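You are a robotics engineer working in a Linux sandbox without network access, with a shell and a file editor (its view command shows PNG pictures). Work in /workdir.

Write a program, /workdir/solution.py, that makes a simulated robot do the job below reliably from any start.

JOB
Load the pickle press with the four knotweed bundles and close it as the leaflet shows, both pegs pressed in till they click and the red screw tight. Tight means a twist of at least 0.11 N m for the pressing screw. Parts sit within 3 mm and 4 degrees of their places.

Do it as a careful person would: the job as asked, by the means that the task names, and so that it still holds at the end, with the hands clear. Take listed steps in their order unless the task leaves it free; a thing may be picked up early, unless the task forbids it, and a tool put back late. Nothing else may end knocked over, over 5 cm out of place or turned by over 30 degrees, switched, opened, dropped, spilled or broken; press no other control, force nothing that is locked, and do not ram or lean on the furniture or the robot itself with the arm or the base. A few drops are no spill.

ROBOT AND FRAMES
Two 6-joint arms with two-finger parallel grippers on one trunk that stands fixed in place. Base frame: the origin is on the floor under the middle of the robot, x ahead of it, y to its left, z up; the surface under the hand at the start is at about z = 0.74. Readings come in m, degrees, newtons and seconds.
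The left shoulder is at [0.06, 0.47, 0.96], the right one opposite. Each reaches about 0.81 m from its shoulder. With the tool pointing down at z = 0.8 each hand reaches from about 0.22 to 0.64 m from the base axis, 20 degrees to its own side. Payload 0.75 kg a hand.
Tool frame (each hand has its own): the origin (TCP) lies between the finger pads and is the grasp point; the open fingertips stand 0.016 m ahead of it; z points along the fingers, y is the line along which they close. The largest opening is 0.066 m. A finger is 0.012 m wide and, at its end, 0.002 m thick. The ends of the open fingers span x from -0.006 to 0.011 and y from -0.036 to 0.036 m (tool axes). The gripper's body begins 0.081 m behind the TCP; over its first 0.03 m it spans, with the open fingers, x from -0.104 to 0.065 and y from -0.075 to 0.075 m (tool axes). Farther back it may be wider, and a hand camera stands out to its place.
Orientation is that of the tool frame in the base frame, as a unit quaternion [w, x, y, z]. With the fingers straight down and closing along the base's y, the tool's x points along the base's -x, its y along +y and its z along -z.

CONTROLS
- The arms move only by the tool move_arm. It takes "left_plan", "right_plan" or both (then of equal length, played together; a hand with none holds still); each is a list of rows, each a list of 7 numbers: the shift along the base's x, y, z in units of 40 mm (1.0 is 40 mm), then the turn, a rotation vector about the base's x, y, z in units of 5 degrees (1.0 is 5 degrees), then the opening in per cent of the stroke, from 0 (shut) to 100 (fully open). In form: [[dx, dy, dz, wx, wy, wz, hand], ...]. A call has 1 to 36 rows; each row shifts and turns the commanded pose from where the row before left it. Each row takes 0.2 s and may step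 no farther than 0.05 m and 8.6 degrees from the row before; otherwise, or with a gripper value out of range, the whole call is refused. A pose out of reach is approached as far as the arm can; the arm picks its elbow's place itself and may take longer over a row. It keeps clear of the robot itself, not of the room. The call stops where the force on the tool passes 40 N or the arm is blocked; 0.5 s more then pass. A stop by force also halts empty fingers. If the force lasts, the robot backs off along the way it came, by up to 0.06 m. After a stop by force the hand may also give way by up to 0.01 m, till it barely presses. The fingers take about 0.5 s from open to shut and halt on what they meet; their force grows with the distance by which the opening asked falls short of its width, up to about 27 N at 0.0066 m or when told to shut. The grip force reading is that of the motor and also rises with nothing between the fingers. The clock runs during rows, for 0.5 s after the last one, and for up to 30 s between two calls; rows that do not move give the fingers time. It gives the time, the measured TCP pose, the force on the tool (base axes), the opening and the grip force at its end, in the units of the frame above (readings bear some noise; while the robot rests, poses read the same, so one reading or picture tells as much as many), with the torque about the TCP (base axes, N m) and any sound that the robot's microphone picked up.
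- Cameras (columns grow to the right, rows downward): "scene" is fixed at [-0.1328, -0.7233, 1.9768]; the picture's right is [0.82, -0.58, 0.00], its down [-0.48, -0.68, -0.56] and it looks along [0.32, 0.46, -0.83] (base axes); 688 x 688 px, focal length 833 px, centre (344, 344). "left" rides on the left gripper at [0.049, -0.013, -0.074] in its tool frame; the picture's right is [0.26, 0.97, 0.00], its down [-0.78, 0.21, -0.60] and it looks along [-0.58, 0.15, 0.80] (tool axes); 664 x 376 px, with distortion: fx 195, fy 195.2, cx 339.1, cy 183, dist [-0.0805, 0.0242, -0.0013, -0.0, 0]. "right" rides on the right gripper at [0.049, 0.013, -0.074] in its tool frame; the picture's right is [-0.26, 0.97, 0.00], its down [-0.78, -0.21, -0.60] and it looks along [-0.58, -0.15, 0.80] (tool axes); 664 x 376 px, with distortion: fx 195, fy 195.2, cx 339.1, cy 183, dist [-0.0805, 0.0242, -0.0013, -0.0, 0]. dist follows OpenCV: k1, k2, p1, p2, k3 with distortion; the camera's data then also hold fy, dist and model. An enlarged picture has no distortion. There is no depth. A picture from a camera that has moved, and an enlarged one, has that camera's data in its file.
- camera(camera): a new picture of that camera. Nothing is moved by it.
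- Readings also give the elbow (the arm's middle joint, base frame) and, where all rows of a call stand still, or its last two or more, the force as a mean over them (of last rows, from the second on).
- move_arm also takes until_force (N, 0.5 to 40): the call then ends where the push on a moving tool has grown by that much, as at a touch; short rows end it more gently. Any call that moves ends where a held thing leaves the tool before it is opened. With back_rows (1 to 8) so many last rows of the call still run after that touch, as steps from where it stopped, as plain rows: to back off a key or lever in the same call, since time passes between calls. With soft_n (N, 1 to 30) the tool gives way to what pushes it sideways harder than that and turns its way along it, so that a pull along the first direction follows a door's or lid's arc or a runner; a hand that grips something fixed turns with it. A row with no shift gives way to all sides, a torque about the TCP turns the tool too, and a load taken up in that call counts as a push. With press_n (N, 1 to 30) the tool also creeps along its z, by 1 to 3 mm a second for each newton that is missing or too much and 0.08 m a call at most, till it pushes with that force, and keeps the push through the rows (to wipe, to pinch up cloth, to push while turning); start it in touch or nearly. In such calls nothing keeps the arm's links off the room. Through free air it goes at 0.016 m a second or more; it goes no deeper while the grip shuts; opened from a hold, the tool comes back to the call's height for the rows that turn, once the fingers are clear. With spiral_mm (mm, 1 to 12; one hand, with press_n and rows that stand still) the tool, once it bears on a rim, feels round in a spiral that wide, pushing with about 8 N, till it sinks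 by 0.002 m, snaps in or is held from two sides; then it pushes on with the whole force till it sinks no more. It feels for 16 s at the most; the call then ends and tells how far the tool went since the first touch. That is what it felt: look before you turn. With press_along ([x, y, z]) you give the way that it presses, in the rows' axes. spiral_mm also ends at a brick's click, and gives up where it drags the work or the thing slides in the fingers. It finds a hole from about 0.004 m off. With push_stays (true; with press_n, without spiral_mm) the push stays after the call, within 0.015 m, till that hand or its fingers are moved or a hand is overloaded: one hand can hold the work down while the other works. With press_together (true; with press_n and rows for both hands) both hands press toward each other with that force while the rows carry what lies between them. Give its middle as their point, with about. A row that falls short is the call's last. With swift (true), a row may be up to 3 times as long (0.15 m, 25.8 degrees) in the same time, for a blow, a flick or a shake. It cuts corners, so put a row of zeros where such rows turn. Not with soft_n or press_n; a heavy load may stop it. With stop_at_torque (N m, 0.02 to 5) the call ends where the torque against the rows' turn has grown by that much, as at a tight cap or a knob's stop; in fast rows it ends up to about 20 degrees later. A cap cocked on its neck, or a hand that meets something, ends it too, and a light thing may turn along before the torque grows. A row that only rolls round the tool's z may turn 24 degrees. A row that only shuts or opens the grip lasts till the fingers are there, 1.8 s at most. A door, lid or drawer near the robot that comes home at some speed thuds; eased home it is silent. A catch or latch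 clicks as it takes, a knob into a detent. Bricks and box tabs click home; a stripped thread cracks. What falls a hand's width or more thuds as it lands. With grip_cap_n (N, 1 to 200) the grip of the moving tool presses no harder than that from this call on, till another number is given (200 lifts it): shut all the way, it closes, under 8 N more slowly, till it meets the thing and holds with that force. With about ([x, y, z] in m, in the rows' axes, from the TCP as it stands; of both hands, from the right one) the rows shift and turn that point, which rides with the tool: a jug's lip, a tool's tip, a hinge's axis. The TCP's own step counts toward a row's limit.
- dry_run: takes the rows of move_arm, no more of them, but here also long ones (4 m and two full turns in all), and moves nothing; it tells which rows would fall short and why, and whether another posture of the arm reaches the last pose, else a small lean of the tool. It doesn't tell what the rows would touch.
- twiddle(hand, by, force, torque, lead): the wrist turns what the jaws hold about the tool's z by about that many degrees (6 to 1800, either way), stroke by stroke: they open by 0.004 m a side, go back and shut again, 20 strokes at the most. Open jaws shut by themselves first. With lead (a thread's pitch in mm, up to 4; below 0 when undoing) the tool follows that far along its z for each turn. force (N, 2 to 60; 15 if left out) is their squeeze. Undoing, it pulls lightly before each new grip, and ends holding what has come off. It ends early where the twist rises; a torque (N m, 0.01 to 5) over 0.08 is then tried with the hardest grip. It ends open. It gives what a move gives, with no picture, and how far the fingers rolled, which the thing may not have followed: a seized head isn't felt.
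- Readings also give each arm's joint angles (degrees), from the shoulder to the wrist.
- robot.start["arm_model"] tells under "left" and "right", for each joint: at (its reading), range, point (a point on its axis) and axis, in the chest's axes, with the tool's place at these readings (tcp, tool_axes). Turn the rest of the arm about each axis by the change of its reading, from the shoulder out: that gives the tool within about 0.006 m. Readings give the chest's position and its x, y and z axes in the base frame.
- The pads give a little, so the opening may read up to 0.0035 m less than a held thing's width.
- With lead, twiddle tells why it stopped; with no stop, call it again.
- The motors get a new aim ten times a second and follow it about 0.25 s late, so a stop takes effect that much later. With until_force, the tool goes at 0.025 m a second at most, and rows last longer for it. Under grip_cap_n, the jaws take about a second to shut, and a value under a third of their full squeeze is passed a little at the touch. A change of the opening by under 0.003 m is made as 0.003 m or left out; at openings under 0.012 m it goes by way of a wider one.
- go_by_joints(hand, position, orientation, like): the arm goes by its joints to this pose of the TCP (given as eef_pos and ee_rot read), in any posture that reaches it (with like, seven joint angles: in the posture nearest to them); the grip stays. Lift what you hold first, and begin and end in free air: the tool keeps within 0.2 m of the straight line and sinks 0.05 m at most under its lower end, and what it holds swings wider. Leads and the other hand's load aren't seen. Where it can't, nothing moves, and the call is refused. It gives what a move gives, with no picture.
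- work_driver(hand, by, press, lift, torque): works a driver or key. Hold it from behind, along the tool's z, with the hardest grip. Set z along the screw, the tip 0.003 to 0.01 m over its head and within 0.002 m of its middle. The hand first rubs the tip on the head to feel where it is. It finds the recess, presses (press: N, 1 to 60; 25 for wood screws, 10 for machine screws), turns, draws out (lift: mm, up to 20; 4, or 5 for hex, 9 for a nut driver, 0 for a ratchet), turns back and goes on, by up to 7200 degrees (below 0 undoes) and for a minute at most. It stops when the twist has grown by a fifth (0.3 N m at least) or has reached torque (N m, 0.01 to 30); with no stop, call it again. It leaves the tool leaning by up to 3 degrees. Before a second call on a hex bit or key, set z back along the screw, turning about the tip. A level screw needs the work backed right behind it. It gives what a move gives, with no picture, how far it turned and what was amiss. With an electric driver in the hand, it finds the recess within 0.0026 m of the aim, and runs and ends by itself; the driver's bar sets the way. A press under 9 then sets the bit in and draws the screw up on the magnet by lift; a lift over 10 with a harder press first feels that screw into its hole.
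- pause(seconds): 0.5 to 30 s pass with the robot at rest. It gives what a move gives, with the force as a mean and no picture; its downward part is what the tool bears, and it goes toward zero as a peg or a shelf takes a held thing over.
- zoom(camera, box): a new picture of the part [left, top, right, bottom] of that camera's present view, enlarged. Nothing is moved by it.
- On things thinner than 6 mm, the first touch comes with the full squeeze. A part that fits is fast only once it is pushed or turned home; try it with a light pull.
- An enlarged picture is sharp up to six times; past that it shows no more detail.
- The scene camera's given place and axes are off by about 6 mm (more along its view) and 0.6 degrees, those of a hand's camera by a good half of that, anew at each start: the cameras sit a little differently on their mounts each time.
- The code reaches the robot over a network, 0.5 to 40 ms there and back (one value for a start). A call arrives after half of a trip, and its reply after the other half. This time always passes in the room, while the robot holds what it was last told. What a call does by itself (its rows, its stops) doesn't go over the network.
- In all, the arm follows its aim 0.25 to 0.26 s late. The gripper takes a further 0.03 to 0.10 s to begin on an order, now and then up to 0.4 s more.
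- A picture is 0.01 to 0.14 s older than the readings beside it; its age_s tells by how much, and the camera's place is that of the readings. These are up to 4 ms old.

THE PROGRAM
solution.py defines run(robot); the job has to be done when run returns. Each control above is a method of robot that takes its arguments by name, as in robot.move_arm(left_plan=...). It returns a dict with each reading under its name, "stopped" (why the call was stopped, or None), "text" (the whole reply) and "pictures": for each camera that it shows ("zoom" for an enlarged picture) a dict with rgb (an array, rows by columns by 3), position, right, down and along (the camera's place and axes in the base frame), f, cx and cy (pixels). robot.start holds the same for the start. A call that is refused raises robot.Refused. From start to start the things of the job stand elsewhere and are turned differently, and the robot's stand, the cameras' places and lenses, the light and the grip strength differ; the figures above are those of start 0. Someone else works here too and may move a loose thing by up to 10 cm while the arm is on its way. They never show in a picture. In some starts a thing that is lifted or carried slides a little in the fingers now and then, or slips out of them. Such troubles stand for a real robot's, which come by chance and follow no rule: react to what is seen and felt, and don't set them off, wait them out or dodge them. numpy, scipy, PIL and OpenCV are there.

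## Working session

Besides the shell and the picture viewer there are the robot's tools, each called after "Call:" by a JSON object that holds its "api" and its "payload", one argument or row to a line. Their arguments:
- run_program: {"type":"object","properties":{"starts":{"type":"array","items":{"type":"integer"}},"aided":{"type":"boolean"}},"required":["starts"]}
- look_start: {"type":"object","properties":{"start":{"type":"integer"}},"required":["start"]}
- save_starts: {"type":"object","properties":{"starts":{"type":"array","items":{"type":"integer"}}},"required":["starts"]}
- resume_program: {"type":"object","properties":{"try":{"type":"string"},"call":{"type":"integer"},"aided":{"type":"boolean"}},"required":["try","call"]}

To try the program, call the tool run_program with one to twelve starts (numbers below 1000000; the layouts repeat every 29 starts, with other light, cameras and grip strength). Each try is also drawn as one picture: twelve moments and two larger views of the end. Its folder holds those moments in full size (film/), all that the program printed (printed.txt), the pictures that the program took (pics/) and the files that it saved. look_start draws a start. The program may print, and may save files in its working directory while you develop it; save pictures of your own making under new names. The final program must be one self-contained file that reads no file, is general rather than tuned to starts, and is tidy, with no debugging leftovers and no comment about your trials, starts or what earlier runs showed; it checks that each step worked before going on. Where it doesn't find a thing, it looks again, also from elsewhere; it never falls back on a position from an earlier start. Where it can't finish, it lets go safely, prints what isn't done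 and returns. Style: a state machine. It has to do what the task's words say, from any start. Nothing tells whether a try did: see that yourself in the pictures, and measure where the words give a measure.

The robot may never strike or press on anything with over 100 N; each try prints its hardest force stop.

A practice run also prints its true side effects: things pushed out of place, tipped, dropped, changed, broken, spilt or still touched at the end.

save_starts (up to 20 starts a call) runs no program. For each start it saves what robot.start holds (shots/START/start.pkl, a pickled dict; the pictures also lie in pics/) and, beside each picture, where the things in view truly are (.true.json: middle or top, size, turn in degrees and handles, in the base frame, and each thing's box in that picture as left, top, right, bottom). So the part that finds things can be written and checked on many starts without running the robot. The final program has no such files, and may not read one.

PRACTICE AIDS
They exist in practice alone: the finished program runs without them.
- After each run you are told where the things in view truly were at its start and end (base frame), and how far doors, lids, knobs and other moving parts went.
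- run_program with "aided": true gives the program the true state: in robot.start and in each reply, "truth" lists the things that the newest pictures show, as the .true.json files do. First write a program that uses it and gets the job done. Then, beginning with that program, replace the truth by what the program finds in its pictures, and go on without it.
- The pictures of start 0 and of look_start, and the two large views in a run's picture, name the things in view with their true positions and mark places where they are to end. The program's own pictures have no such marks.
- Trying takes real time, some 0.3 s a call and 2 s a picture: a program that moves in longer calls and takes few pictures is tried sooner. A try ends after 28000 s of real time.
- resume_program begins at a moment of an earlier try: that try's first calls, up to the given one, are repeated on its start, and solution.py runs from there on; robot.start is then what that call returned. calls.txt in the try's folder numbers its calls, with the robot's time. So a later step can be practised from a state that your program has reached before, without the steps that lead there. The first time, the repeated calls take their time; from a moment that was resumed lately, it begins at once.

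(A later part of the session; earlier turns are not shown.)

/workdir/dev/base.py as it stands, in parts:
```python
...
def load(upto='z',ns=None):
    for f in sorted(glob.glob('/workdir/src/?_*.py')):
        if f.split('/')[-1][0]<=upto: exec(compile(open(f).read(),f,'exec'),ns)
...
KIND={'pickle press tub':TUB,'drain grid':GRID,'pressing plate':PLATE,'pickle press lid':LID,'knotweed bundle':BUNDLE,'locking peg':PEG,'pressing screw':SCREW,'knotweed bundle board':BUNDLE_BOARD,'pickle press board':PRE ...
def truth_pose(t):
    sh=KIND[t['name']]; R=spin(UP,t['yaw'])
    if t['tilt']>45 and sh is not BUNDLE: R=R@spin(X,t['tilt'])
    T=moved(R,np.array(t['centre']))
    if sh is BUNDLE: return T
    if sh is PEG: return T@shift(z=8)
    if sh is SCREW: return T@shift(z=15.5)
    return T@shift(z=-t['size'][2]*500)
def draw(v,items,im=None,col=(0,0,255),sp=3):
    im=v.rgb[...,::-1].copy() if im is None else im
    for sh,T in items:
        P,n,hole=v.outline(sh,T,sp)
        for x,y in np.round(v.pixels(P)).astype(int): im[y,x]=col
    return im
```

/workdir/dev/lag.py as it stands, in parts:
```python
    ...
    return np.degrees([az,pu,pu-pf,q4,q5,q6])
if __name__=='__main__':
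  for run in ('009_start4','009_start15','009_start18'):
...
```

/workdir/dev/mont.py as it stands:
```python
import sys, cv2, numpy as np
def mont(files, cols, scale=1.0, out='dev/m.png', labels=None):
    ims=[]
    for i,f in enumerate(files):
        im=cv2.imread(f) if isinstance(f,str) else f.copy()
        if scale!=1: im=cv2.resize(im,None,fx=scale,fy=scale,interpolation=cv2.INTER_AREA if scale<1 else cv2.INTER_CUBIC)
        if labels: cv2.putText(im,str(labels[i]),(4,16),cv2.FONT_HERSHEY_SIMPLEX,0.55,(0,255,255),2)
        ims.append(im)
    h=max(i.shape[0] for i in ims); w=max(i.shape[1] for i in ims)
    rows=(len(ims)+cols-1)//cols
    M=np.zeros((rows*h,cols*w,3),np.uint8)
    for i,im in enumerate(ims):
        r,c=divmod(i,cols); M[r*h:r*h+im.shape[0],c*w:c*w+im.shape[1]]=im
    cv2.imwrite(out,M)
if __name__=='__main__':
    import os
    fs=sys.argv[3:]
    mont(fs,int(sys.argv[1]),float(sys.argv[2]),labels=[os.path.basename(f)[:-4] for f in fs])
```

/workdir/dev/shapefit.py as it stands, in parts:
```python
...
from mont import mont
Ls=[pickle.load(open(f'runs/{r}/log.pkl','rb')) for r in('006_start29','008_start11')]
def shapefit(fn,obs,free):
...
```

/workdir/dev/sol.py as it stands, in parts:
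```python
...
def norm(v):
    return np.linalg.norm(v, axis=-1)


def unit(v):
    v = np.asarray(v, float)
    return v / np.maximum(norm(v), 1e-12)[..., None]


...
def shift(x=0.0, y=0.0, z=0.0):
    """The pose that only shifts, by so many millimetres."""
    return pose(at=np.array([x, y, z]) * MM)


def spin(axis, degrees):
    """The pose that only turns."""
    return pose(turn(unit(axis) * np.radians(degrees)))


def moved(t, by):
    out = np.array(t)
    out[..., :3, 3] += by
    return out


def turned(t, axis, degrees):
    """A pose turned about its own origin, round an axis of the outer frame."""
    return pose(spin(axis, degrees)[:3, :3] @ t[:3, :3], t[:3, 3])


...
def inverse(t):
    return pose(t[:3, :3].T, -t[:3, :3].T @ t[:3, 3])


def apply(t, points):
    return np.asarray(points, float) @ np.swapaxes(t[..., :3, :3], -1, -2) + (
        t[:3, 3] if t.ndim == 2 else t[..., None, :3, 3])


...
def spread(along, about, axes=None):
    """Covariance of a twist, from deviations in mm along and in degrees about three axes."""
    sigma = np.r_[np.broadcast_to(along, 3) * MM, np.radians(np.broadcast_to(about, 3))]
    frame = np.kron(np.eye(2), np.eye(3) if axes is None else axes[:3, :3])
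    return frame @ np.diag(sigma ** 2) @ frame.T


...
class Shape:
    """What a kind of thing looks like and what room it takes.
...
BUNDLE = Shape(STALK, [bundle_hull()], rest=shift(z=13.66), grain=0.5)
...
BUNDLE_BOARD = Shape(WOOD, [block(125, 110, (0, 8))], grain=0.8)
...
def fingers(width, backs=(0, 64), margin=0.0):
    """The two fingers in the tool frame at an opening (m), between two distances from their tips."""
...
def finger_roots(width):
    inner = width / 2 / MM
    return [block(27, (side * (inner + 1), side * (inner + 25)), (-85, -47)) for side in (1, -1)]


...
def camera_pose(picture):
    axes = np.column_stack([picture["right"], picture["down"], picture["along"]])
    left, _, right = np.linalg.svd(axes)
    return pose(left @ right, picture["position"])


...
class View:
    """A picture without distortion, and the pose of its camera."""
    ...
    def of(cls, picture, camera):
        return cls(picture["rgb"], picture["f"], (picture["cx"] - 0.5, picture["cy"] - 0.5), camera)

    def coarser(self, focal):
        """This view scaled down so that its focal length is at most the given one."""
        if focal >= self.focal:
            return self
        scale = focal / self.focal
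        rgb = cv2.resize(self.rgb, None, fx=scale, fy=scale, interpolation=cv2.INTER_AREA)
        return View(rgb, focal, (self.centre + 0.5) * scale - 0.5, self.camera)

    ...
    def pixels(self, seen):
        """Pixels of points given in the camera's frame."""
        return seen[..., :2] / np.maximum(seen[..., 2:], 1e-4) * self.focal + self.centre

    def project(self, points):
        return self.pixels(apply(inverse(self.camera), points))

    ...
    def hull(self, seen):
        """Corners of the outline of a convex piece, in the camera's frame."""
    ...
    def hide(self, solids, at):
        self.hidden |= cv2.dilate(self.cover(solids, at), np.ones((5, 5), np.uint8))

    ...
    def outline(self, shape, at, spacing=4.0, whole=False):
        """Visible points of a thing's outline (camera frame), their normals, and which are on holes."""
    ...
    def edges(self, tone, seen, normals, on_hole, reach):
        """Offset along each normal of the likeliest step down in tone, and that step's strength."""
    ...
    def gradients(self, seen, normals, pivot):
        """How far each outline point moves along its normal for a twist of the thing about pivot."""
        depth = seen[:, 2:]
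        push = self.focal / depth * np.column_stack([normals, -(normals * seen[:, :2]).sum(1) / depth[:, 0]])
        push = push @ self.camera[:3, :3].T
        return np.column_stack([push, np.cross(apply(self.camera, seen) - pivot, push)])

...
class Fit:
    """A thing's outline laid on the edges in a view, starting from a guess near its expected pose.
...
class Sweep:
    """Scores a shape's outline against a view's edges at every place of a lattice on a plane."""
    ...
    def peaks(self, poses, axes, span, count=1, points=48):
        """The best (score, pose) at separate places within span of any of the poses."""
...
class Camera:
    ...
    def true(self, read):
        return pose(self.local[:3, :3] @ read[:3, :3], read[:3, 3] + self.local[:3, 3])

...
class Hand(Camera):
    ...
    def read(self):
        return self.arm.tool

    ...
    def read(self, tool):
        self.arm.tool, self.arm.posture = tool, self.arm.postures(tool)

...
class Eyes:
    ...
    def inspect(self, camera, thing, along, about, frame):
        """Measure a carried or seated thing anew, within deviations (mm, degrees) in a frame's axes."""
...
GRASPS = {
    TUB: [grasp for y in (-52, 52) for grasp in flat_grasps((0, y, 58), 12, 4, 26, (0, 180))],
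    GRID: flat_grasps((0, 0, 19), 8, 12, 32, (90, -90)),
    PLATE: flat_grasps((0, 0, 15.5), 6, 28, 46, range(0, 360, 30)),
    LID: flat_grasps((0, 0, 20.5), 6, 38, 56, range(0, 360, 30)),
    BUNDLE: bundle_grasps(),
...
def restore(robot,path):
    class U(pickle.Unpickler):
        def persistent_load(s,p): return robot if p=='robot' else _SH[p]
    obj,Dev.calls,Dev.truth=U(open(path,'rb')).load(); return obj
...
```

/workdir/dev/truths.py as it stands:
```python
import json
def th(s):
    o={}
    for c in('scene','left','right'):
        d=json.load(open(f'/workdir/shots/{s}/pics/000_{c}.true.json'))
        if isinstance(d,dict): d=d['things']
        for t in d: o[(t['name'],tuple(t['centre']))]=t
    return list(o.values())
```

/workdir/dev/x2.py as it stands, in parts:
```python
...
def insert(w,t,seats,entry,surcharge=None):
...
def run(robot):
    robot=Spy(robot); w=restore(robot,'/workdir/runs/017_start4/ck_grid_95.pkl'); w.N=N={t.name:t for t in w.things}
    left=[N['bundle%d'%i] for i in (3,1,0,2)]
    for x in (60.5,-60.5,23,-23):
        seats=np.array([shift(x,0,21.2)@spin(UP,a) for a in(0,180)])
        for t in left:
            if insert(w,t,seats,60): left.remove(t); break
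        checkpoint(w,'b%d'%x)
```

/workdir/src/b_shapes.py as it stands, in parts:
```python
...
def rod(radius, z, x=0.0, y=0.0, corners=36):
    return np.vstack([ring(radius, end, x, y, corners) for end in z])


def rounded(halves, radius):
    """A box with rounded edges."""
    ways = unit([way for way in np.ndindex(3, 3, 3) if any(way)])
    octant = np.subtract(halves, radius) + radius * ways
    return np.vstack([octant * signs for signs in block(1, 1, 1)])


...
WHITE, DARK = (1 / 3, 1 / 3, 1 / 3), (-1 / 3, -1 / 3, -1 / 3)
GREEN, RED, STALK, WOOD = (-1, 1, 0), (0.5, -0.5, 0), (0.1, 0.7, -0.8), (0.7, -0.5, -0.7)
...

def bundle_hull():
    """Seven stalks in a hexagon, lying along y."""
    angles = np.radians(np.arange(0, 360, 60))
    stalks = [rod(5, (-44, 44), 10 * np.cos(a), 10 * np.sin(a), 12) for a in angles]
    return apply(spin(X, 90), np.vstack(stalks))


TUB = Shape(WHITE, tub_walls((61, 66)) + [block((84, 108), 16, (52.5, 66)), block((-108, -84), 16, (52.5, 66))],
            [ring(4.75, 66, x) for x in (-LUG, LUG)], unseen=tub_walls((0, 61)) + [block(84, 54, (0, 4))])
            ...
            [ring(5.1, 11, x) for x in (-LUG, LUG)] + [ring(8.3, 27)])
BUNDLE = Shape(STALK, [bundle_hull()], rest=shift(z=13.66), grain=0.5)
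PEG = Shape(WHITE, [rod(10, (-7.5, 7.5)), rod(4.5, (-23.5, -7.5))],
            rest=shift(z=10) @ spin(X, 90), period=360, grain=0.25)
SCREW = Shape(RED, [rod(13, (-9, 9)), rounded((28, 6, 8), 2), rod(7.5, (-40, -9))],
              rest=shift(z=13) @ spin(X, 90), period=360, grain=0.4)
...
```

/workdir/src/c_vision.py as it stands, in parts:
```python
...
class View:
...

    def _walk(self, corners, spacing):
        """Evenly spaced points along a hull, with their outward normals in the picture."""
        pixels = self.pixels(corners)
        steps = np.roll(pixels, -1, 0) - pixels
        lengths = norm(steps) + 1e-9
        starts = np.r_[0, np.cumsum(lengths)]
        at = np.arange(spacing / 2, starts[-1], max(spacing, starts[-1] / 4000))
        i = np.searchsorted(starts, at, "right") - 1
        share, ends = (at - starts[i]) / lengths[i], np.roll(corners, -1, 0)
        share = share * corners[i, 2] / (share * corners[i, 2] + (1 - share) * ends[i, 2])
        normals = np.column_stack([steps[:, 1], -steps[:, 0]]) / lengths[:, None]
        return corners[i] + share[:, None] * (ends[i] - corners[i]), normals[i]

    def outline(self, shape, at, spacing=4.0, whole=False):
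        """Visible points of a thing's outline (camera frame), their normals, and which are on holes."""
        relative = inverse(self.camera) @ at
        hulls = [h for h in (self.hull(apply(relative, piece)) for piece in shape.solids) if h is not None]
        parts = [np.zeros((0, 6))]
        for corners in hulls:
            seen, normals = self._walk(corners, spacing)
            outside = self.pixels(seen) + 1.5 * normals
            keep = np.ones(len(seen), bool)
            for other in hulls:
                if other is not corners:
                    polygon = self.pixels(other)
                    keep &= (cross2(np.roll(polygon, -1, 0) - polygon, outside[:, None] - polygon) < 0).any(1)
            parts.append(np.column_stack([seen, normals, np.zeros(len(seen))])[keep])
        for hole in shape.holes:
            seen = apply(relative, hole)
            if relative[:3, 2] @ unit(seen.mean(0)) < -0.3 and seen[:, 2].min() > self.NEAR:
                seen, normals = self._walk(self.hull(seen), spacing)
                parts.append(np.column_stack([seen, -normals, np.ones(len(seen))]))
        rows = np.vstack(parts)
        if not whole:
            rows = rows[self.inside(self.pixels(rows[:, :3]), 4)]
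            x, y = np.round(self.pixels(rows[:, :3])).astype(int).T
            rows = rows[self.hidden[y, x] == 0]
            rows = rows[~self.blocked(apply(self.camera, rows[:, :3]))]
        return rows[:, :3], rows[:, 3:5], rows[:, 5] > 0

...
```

View /workdir/dev/m.png

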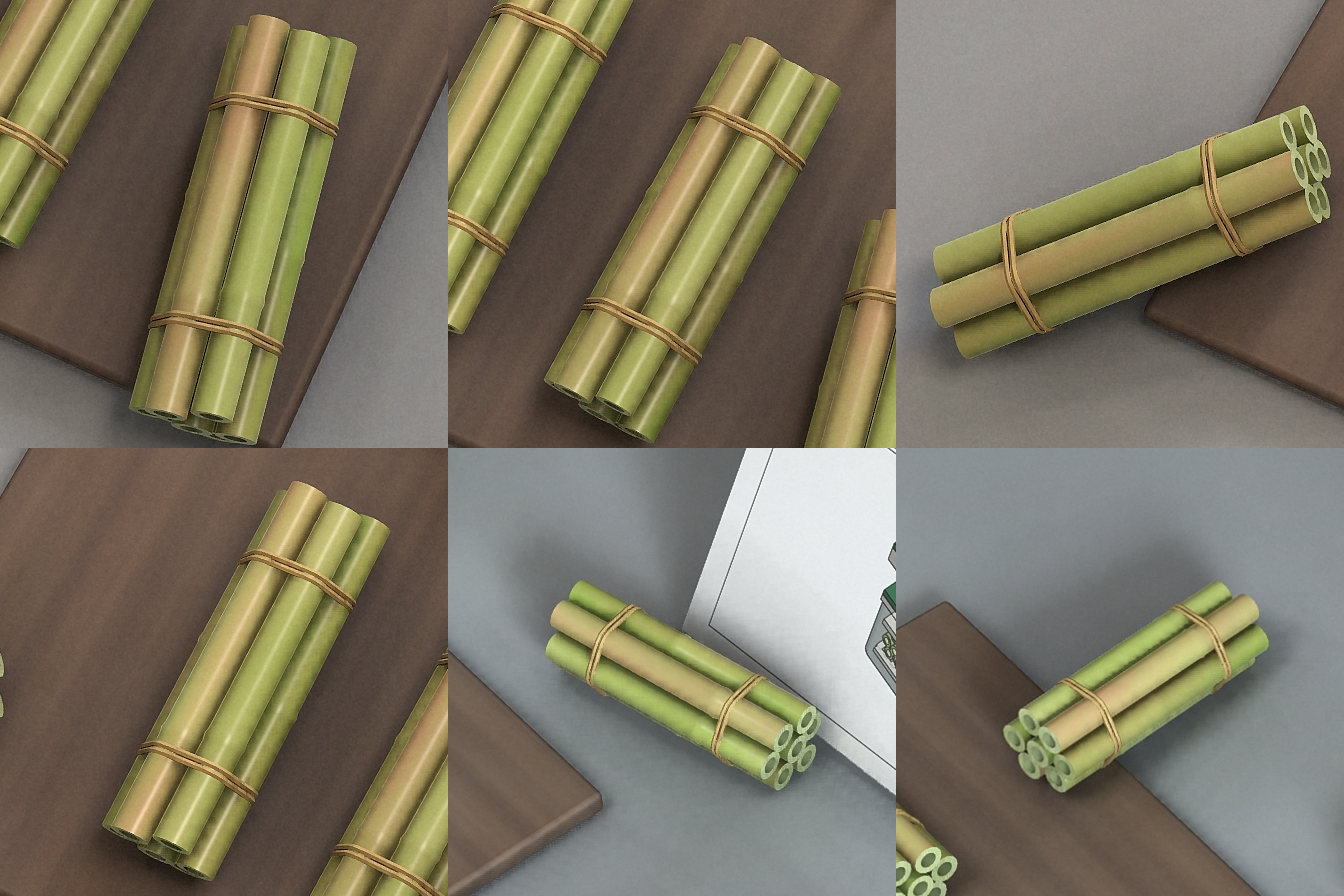

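```bash
cd /workdir && cat > dev/shapefit2.py <<'E'
from base import *
import json,inspect
def load_view(f):
    j=json.load(open(f[:-3]+'json')); j['rgb']=cv2.imread(f)[...,::-1].copy()
    return j
def truths(start): return json.load(open(f'/workdir/shots/{start}/pics/000_scene.true.json'))['things']
def shapefit(fn,obs,free,prior=spread(3,3),its=6):
    par={k:v.default for k,v in inspect.signature(fn).parameters.items()}; obs=[list(o)+[o[1]] for o in obs]
    for it in range(its):
        rows=[];rs=[];ws=[]; sh=fn(**par); N=len(free)+6*len(obs); H=np.zeros((N,N)); H[:len(free),:len(free)]=np.eye(len(free))*.5; b=np.zeros(N); ms=[]
        for i,o in enumerate(obs):
            v,T0,T=o; f=Fit(v,sh,T0,prior,T); T=o[2]=f.pose; ms.append(f.match)
            P,n,hole=v.outline(sh,T,2); off,st=v.edges(sh.tone,P,n,hole,8 if it<3 else 4); uv=v.pixels(P)
            J=np.zeros((len(P),N))
            for j,k in enumerate(free):
                P2,n2,h2=v.outline(fn(**{**par,k:par[k]+.3}),T,0.7); uv2=v.pixels(P2)
                d=np.linalg.norm(uv[:,None]-uv2[None],axis=2)+5*(n@n2.T<.9); m=d.argmin(1)
                J[:,j]=((uv2[m]-uv)*n).sum(1)/.3*(d.min(1)<4)
            sl=slice(len(free)+6*i,len(free)+6*i+6); J[:,sl]=v.gradients(P,n,T[:3,3]); H[sl,sl]=np.linalg.inv(prior); b[sl]=-H[sl,sl]@f.twist
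            rows.append(J); rs.append(off); ws.append(np.clip(st/.12,0,1)*min(.5,40/len(P)))
        J,r,w=np.vstack(rows),np.concatenate(rs),np.concatenate(ws); x=np.zeros(N)
        for sc in (6,4,3,2):
            ww=w/(1+((r-J@x)/sc)**2); x=np.linalg.solve(J.T@(J*ww[:,None])+H,J.T@(ww*r)+b)
        for j,k in enumerate(free): par[k]+=x[j]
    print(fn.__name__,{k:round(float(par[k]),2) for k in free},np.round(ms,2))
    return [draw(v,[(fn(**par),T)]) for v,_,T in obs]
def scene_obs(kind,sh,runs=('017_start4','016_start1','006_start29','008_start11')):
    obs=[]
    for r in runs:
        ts=[t for t in truths(r.split('start')[1]) if KIND[t['name']] is kind and (t['tilt']<2 or kind is not BUNDLE)]
        for f in sorted(glob.glob(f'/workdir/runs/{r}/pics/*zoom.png')):
            j=load_view(f)
            if j['rgb'].shape[0]!=688 or j['f']<3000: continue
            v=View.of(j,camera_pose(j))
            for t in ts:
                T=truth_pose(t); uv=v.project(T[:3,3])
                if norm(uv-344)<110:
                    d=norm(T[:3,3]-v.camera[:3,3]); v=v.coarser(d/.25e-3)
                    ps=[T] if kind is not PEG else [turned(moved(spin(UP,0)@sh.rest@shift(z=8),np.array(t['centre'])-[0,0,.01]),UP,a) for a in range(0,360,8)]
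                    sc,G=Sweep(v,sh,.001,d).peaks(ps,(X,Y),.028)[0]; fit=Fit(v,sh,G,spread(3,3))
                    if fit.match>.3: obs.append((v,fit.pose))
    return obs
def bundle(r=4.9,s=10.,a0=43.,a1=43.,a2=43.,a3=43.,a4=43.,a5=43.,b0=43.,b1=43.,b2=43.,b3=43.,b4=43.,b5=43.,d=0.,sz=0.):
    A=(a0,a1,a2,a3,a4,a5);B=(b0,b1,b2,b3,b4,b5)
    st=[apply(spin(X,90),rod(r,(-A[i]-d,B[i]+d),s*np.cos(np.radians(60*i)),(s+sz)*np.sin(np.radians(60*i)),16)) for i in range(6)]+[apply(spin(X,90),rod(9,(-40,40),0,0,12))]
    return Shape(STALK,st,rest=shift(z=13.66))
def bundle_h(r=4.9,s=10.,L=43.):
    return Shape(STALK,[apply(spin(X,90),np.vstack([rod(r,(-L,L),s*np.cos(a),s*np.sin(a),12) for a in np.radians(range(0,360,60))]))],rest=shift(z=13.66))
if __name__=='__main__':
    obs=scene_obs(BUNDLE,BUNDLE); print(len(obs))
    shapefit(bundle_h,obs,['r','s','L'])
    shapefit(bundle,obs,['r','s','d'])
    o=shapefit(bundle,obs,['r','s']+[c+str(i) for c in 'ab' for i in range(6)])
    mont(o[:12],4,.55)
E
cd dev && time python3 shapefit2.py
```

```text
13
bundle_h {'r': 3.88, 's': 11.14, 'L': 42.67} [0.74 0.83 0.86 0.78 0.67 0.83 0.72 0.65 0.82 0.79 0.81 0.78 0.71]
bundle {'r': 5.21, 's': 9.71, 'd': -0.06} [0.74 0.83 0.83 0.81 0.67 0.8  0.71 0.62 0.8  0.76 0.81 0.76 0.74]
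bundle {'r': 4.93, 's': 9.98, 'a0': 42.88, 'a1': 43.79, 'a2': 42.54, 'a3': 44.44, 'a4': 43.58, 'a5': 42.36, 'b0': 42.13, 'b1': 43.24, 'b2': 41.84, 'b3': 43.64, 'b4': 42.7, 'b5': 41.41} [0.82 0.91 0.91 0.94 0.8  0.9  0.71 0.65 0.9  0.87 0.89 0.81 0.77]
real	0m59.832s
user	1m53.135s
sys	0m1.416s
```

View /workdir/dev/m.png

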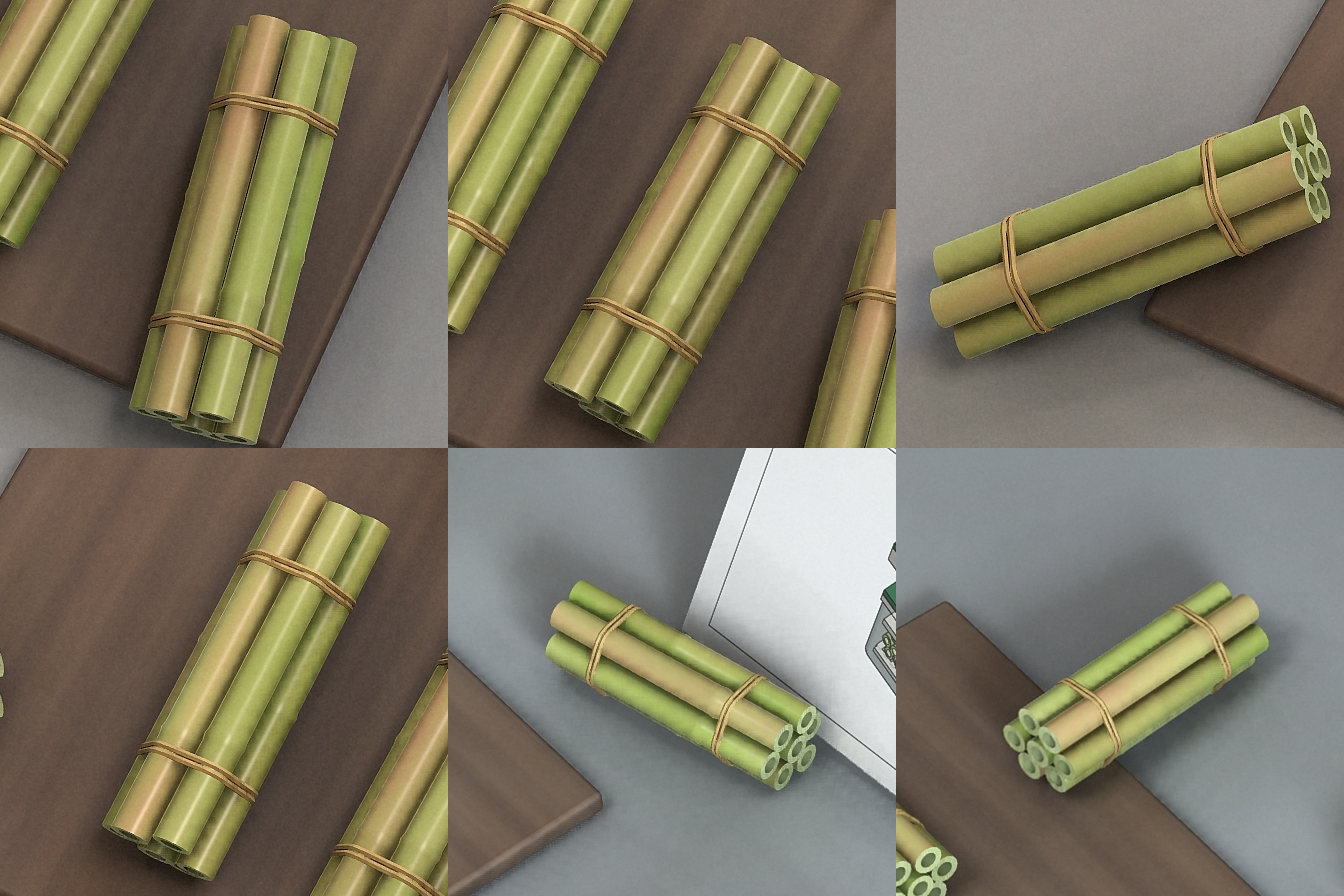

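```bash
cd /workdir && sed -i "s#'dev/m.png'#'/workdir/dev/m.png'#; s#\"dev/m.png\"#\"/workdir/dev/m.png\"#" dev/mont.py && cat dev/mont.py | tail -12; cat > dev/t6.py <<'E'
from shapefit2 import *
sys.path.insert(0,'/workdir/dev')
import sol
w=sol.restore(None,'/workdir/runs/017_start4/ck_grid_95.pkl'); h=w.hands[0]
g=[g for g in GRASPS[BUNDLE] if (g.yaw,g.lean,g.roll)==(90,0,-29)][0]
ims=[]
for n in (135,141):
    j=load_view(f'/workdir/runs/018_start4/pics/{n}_zoom.png'); v=View.of(j,h.mount)
    v.hide(fingers(.0254,margin=.7)+finger_roots(.0254),np.eye(4))
    T=inverse(g.tool); 
    for sh in (BUNDLE,bundle(4.93,10)):
        f=Fit(v,sh,T,spread((3,.7,3),(2,6,2))); print(f.match,(f.twist*np.r_[[1000]*3,[57.3]*3]).round(1))
    im=draw(v,[(sh,T)],col=(0,255,255)); im=draw(v,[(sh,f.pose)],im); 
    for p in fingers(.0254,(0,30)):
        cv2.polylines(im,[v.pixels(v.hull(apply(inverse(v.camera),p))).round().astype(np.int32)],True,(255,0,255))
    ims.append(cv2.resize(im[40:370,200:480],None,fx=2.5,fy=2.5,interpolation=cv2.INTER_CUBIC))
cv2.imwrite('/workdir/dev/m.png',np.hstack(ims))
E
cd dev && python3 t6.py
```

```text
        if labels: cv2.putText(im,str(labels[i]),(4,16),cv2.FONT_HERSHEY_SIMPLEX,0.55,(0,255,255),2)
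        ims.append(im)
    h=max(i.shape[0] for i in ims); w=max(i.shape[1] for i in ims)
    rows=(len(ims)+cols-1)//cols
    M=np.zeros((rows*h,cols*w,3),np.uint8)
    for i,im in enumerate(ims):
        r,c=divmod(i,cols); M[r*h:r*h+im.shape[0],c*w:c*w+im.shape[1]]=im
    cv2.imwrite(out,M)
if __name__=='__main__':
    import os
    fs=sys.argv[3:]
    mont(fs,int(sys.argv[1]),float(sys.argv[2]),labels=[os.path.basename(f)[:-4] for f in fs])
0.6695652173913044 [-1.7  0.4  7.2 -1.4 -5.2  2.1]
0.6348314606741573 [-0.8  0.4  7.4 -0.3 -4.8  2.1]
0.6363636363636364 [-1.8  0.4  7.1  0.4 -4.4  2. ]
0.6358695652173914 [-0.7  0.4  6.8 -0.3 -4.7  2.1]
```

View /workdir/dev/m.png

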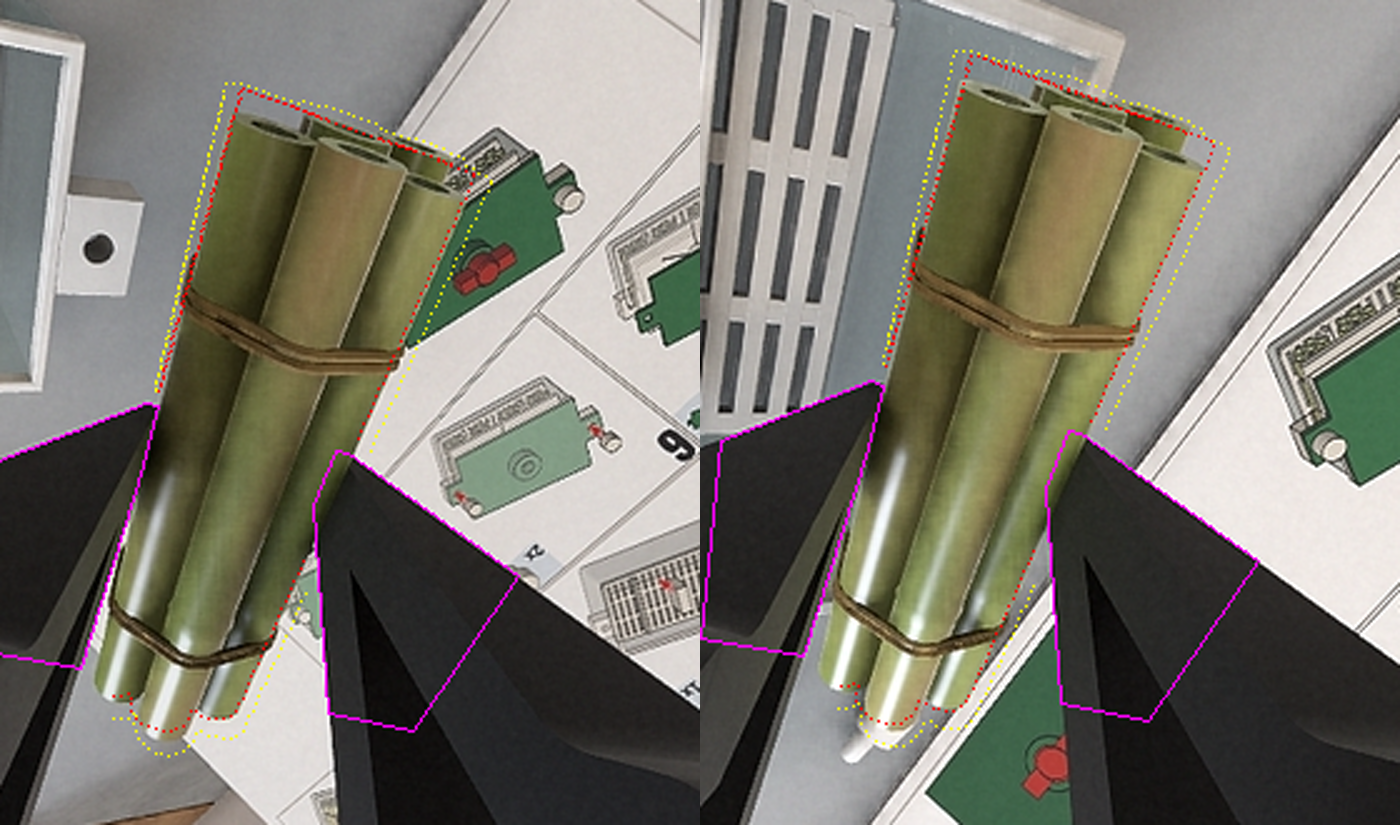

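```bash
cd /workdir && sed -i "s#out='dev/m.png'#out='/workdir/dev/m.png'#" dev/mont.py; head -5 dev/mont.py; cat > dev/t6.py <<'E'
from shapefit2 import *
import sol
w=sol.restore(None,'/workdir/runs/017_start4/ck_grid_95.pkl'); h=w.hands[0]
ims=[]
ts=[t for t in truths(4) if 'board' not in t['name'] and 'bundle' in t['name']]
bb=[truth_pose(t) for t in truths(4) if t['name']=='knotweed bundle board'][0]
for n in (119,123):
    j=load_view(f'/workdir/runs/018_start4/pics/{n}_zoom.png'); read=camera_pose(j)@inverse(h.rated_mount); v=View.of(j,h.true(read)@h.mount)
    v.hide(fingers(.036,margin=.7)+finger_roots(.036),h.true(read))
    print(j['f'])
    sh=bundle(4.93,10,42.5,43.5,42.2,44,43.1,41.9,42.5,43.5,42.2,44,43.1,41.9)
    im=None
    for t in ts[:3]:
        T=truth_pose(t); T[2,3]=.7617
        f=Fit(v,sh,T,spread(4,3)); f=Fit(v,sh,T,spread(4,3),f.pose); print(f.match,(f.twist*np.r_[[1000]*3,[57.3]*3]).round(1))
        im=draw(v,[(sh,f.pose)],im)
    f=Fit(v,BUNDLE_BOARD,bb,spread(4,1));  print('board',f.match,(f.twist*np.r_[[1000]*3,[57.3]*3]).round(1)); im=draw(v,[(BUNDLE_BOARD,f.pose)],im)
    ims.append(cv2.resize(im[40:377,200:560],None,fx=2.,fy=2.,interpolation=cv2.INTER_CUBIC))
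cv2.imwrite('/workdir/dev/m.png',np.hstack(ims))
E
cd dev && python3 t6.py
```

```text
import sys, cv2, numpy as np
def mont(files, cols, scale=1.0, out='/workdir/dev/m.png', labels=None):
    ims=[]
    for i,f in enumerate(files):
        im=cv2.imread(f) if isinstance(f,str) else f.copy()
376.9
0.9659090909090909 [-2.7  2.1 -2.6 -0.3  0.1  1.2]
0.8916666666666667 [-0.2  1.6 -0.4  0.2 -0.6  1. ]
0.8316831683168316 [ 1.5  2.3 -0.  -3.  -1.3  2. ]
board 0.7626262626262627 [ 1.5  0.2 -1.   0.3 -0.4  0.1]
387.9
0.6941176470588235 [-2.3  2.3 -2.2  0.1 -0.2  1.4]
0.7651515151515151 [-0.6  1.9 -1.2  0.1  0.2  0.7]
0.888 [-0.4  2.1 -1.3  0.3 -0.3  0.4]
board 0.6274509803921569 [ 1.2  0.6 -1.6  0.2 -0.3  0.1]
```

View /workdir/dev/m.png

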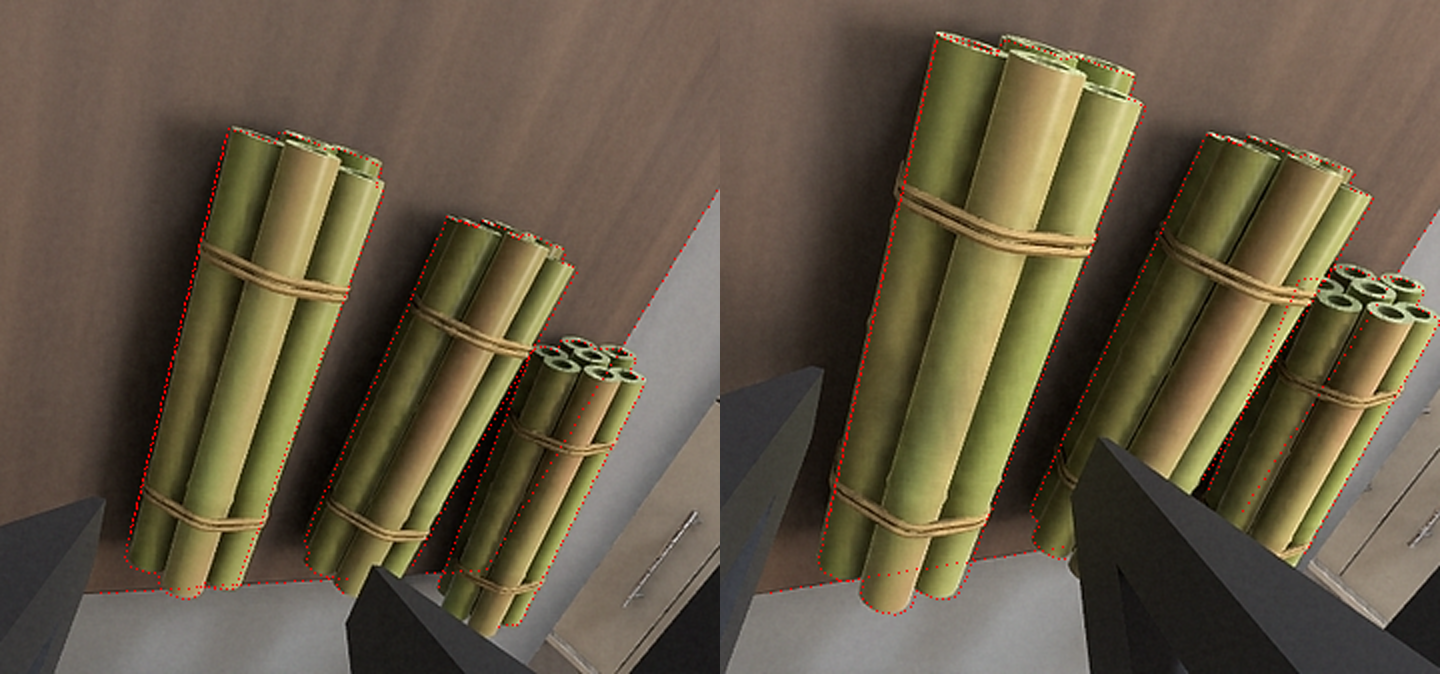

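```bash
cd /workdir && cat > dev/t6.py <<'E'
from shapefit2 import *
import sol
w=sol.restore(None,'/workdir/runs/017_start4/ck_grid_95.pkl'); h=w.hands[0]
g=[g for g in GRASPS[BUNDLE] if (g.yaw,g.lean,g.roll)==(90,0,-29)][0]
ims=[]
sh=bundle(4.93,10,42.5,43.5,42.2,44,43.1,41.9,42.5,43.5,42.2,44,43.1,41.9)
for n in (132,135,141):
    j=load_view(f'/workdir/runs/018_start4/pics/{n}_zoom.png'); v=View.of(j,h.mount); print(j['f'],j['cx'],j['cy'])
    v.hide(fingers(.0254,margin=.7)+finger_roots(.0254),np.eye(4))
    T=inverse(g.tool); 
    best=[]
    for roll in range(-30,31,6):
        f=Fit(v,sh,T@spin(Y,roll),spread((3,1,3),(2,6,2))); best.append((f.match,roll,f))
        print('   ',roll,round(f.match,2),(f.twist*np.r_[[1000]*3,[57.3]*3]).round(1)) if n==141 else 0
    m,roll,f=max(best,key=lambda x:x[0]);print(m,roll,(f.twist*np.r_[[1000]*3,[57.3]*3]).round(1))
    im=draw(v,[(sh,T)],col=(0,255,255)); im=draw(v,[(sh,f.pose)],im); 
    ims.append(cv2.resize(im[40:370,210:440],None,fx=2.1,fy=2.1,interpolation=cv2.INTER_CUBIC))
cv2.imwrite('/workdir/dev/m.png',np.hstack(ims))
E
cd dev && python3 t6.py
```

```text
267.0 296.2 249.1
0.8602941176470589 0 [-2.6  0.7  5.7 -0.4 -0.3  1.2]
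287.1 290.5 250.1
0.7459016393442623 12 [-2.6  1.5  8.4 -0.  -2.6  1.4]
297.4 302.1 243.2
    -30 0.55 [-1.4  0.8  6.7  0.3 -7.1  2.9]
    -24 0.56 [-1.4  0.6  7.4 -0.1 -7.   2.8]
    -18 0.54 [-1.5  0.6  7.7 -0.4 -7.1  2.9]
    -12 0.51 [-2.2  0.5  7.7 -1.4 -6.3  2.6]
    -6 0.65 [-1.9  0.3  6.8 -1.7 -4.1  1.8]
    0 0.73 [-1.9  0.7  7.3 -0.3 -4.2  1.7]
    6 0.61 [-2.4  0.5  6.6  0.6 -1.8  1.1]
    12 0.68 [-2.4  1.6  8.1  0.  -2.8  1.5]
    18 0.64 [-1.7  1.1  5.3 -0.2 -4.6  2. ]
    24 0.71 [-1.7  1.3  5.9  4.3 -4.3  2.2]
    30 0.52 [-2.   1.3  8.6  0.5 -4.2  2. ]
0.7261904761904762 0 [-1.9  0.7  7.3 -0.3 -4.2  1.7]
```

View /workdir/dev/m.png

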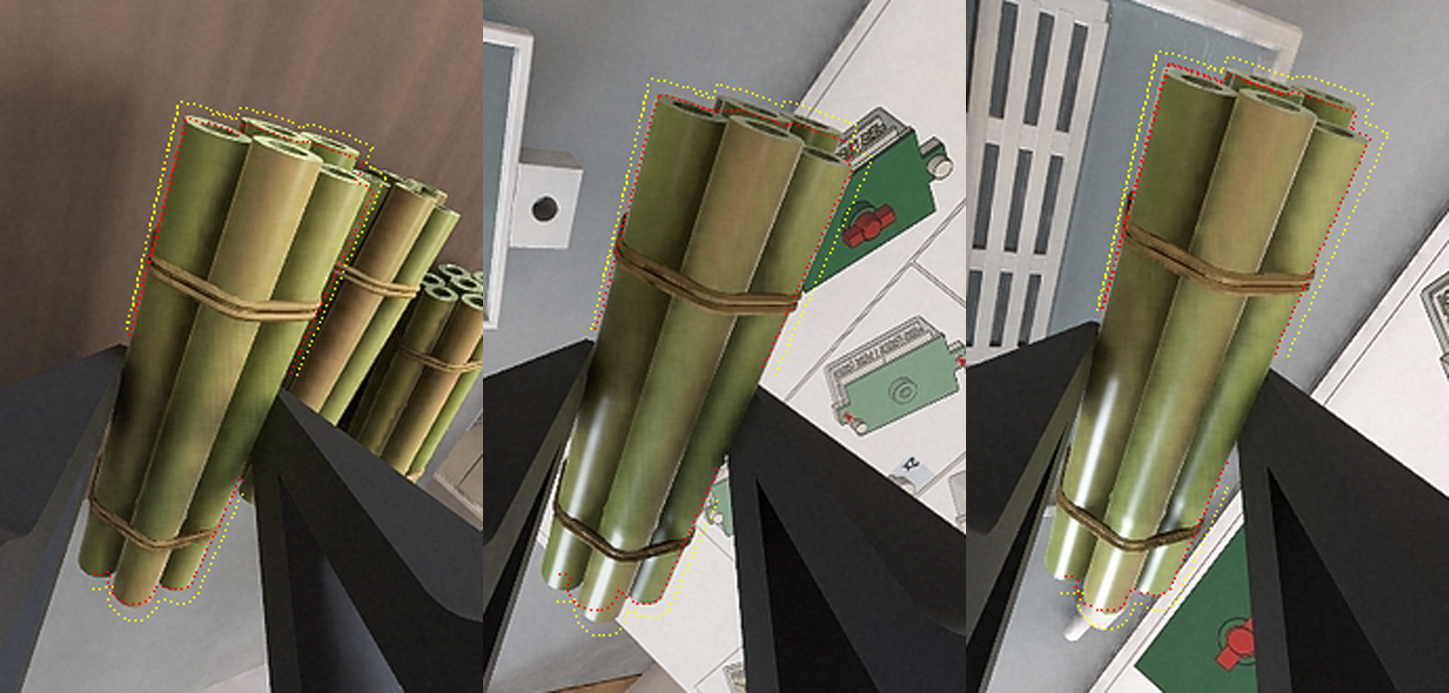

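```bash
cd /workdir && for d in runs/009_* runs/017_start4 runs/018_start4; do echo $d; stat -c '%y %n' $d/solution.py $d/pics/000_scene.png $d/film.png $d/calls.txt $(ls $d/pics/*.png | tail -1)| cut -c12-19,36-; done; python3 - <<'E'
import glob,os
fs=sorted(glob.glob('/workdir/runs/018_start4/pics/*.png'))
t=[os.path.getmtime(f) for f in fs]
print([(os.path.basename(f)[:3],round(x-t[0],1)) for f,x in zip(fs,t)])
E
```

```text
runs/009_start15
04:47:49 runs/009_start15/solution.py
00:00:00 runs/009_start15/pics/000_scene.png
00:00:00 runs/009_start15/film.png
00:00:00 runs/009_start15/calls.txt
00:00:00 runs/009_start15/pics/321_zoom.png
runs/009_start18
04:47:49 runs/009_start18/solution.py
00:00:00 runs/009_start18/pics/000_scene.png
00:00:00 runs/009_start18/film.png
00:00:00 runs/009_start18/calls.txt
00:00:00 runs/009_start18/pics/321_zoom.png
runs/009_start4
04:47:50 runs/009_start4/solution.py
00:00:00 runs/009_start4/pics/000_scene.png
00:00:00 runs/009_start4/film.png
00:00:00 runs/009_start4/calls.txt
00:00:00 runs/009_start4/pics/322_zoom.png
runs/017_start4
05:29:00 runs/017_start4/solution.py
00:00:00 runs/017_start4/pics/000_scene.png
00:00:00 runs/017_start4/film.png
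00:00:00 runs/017_start4/calls.txt
00:00:00 runs/017_start4/pics/114_zoom.png
runs/018_start4
05:33:03 runs/018_start4/solution.py
00:00:00 runs/018_start4/film.png
00:00:00 runs/018_start4/calls.txt
00:00:00 runs/018_start4/pics/167_zoom.png
[('115', 0.0), ('119', 0.0), ('123', 0.0), ('132', 0.0), ('133', 0.0), ('135', 0.0), ('136', 0.0), ('141', 0.0), ('142', 0.0), ('157', 0.0), ('158', 0.0), ('162', 0.0), ('163', 0.0), ('164', 0.0), ('165', 0.0), ('166', 0.0), ('167', 0.0)]stat: cannot statx 'runs/018_start4/pics/000_scene.png': No such file or directory
```

```bash
cd /workdir && python3 - <<'E'
p='src/c_vision.py'; s=open(p).read()
a=s.index('    def _walk(self'); b=s.index('    def outline(self')
s=s[:a]+'''    def _walk(self, corners, spacing, stride):
        """Points along a hull, no closer than spacing (pixels) and stride (m), with their outward normals."""
        ends = np.roll(corners, -1, 0)
        steps = self.pixels(ends) - self.pixels(corners)
        counts = np.minimum(norm(steps) / spacing, norm(ends - corners) / stride) + 1e-9
        starts = np.r_[0, np.cumsum(counts)]
        at = np.arange(0.5, starts[-1])
        i = np.searchsorted(starts, at, "right") - 1
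        share = (at - starts[i]) / counts[i]
        return corners[i] + share[:, None] * (ends[i] - corners[i]), unit(steps[i, ::-1] * [1, -1])

'''+s[b:]
s=s.replace('''        parts = [np.zeros((0, 6))]
        for corners in hulls:
            seen, normals = self._walk(corners, spacing)''','''        stride = 0.7 * spacing * norm(relative[:3, 3]) / self.focal
        parts = [np.zeros((0, 6))]
        for corners in hulls:
            seen, normals = self._walk(corners, spacing, stride)''')
s=s.replace("self._walk(self.hull(seen), spacing)","self._walk(self.hull(seen), spacing / 2, stride / 2)")
s=s.replace("        if not whole:\n","        if not whole and len(rows):\n")
open(p,'w').write(s)
p='src/b_shapes.py'; s=open(p).read()
a=s.index('def bundle_hull'); b=s.index('TUB = Shape')
s=s[:a]+'''def stalks():
    """Six stalks in a hexagon round a core, lying along y."""
    outer = [rod(4.93, (-43, 43), 10 * np.cos(a), 10 * np.sin(a), 12) for a in np.radians(range(0, 360, 60))]
    return [apply(spin(X, 90), piece) for piece in outer + [rod(9, (-41, 41), corners=6)]]


'''+s[b:]
s=s.replace("[bundle_hull()]","stalks()")
open(p,'w').write(s)
E
cat > dev/t7.py <<'E'
from shapefit2 import *
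def peg(r=10.,h0=7.5,h1=7.5,rs=4.5,L=23.5,c=.5):
    return Shape(WHITE,[np.vstack([rod(r,(-h0+c,h1-c)),rod(r-c,(-h0,h1))]),rod(rs,(-L,-h0))],rest=PEG.rest)
def screw(r=13.,h=9.,wx=28.,wy=6.,w0=8.,w1=8.,rr=2.,rs=7.5,L=40.):
    return Shape(RED,[rod(r,(-h,h)),rounded((wx,wy,(w0+w1)/2),rr)+[0,0,(w1-w0)/2000],rod(rs,(-L,-h))],rest=SCREW.rest)
runs=('017_start4','016_start1','006_start29','008_start11','014_start4')
o1=scene_obs(PEG,PEG,runs); o2=scene_obs(SCREW,SCREW,runs); print(len(o1),len(o2))
a=shapefit(peg,o1,['r','h1','rs','L','c']); b=shapefit(screw,o2,['r','h','wx','wy','w0','w1','rr','rs','L'])
def crop(im,r):
    h=im.shape[0]//2; return im[max(h-r,0):h+r,max(h-r,0):h+r]
mont([cv2.resize(crop(i,140),(340,340)) for i in a[:8]]+[cv2.resize(crop(i,200),(340,340)) for i in b[:4]],4,1)
E
cd dev && time python3 t7.py
```

```text
7 4
peg {'r': 10.16, 'h1': 7.25, 'rs': 4.38, 'L': 22.86, 'c': 0.7} [0.88 0.9  0.84 0.39 0.45 0.29 0.38]
screw {'r': 12.5, 'h': 8.98, 'wx': 27.99, 'wy': 7.0, 'w0': 7.09, 'w1': 8.38, 'rr': 3.95, 'rs': 6.88, 'L': 38.92} [0.79 0.84 0.85 0.84]
real	0m7.528s
user	0m10.126s
sys	0m0.212s
```

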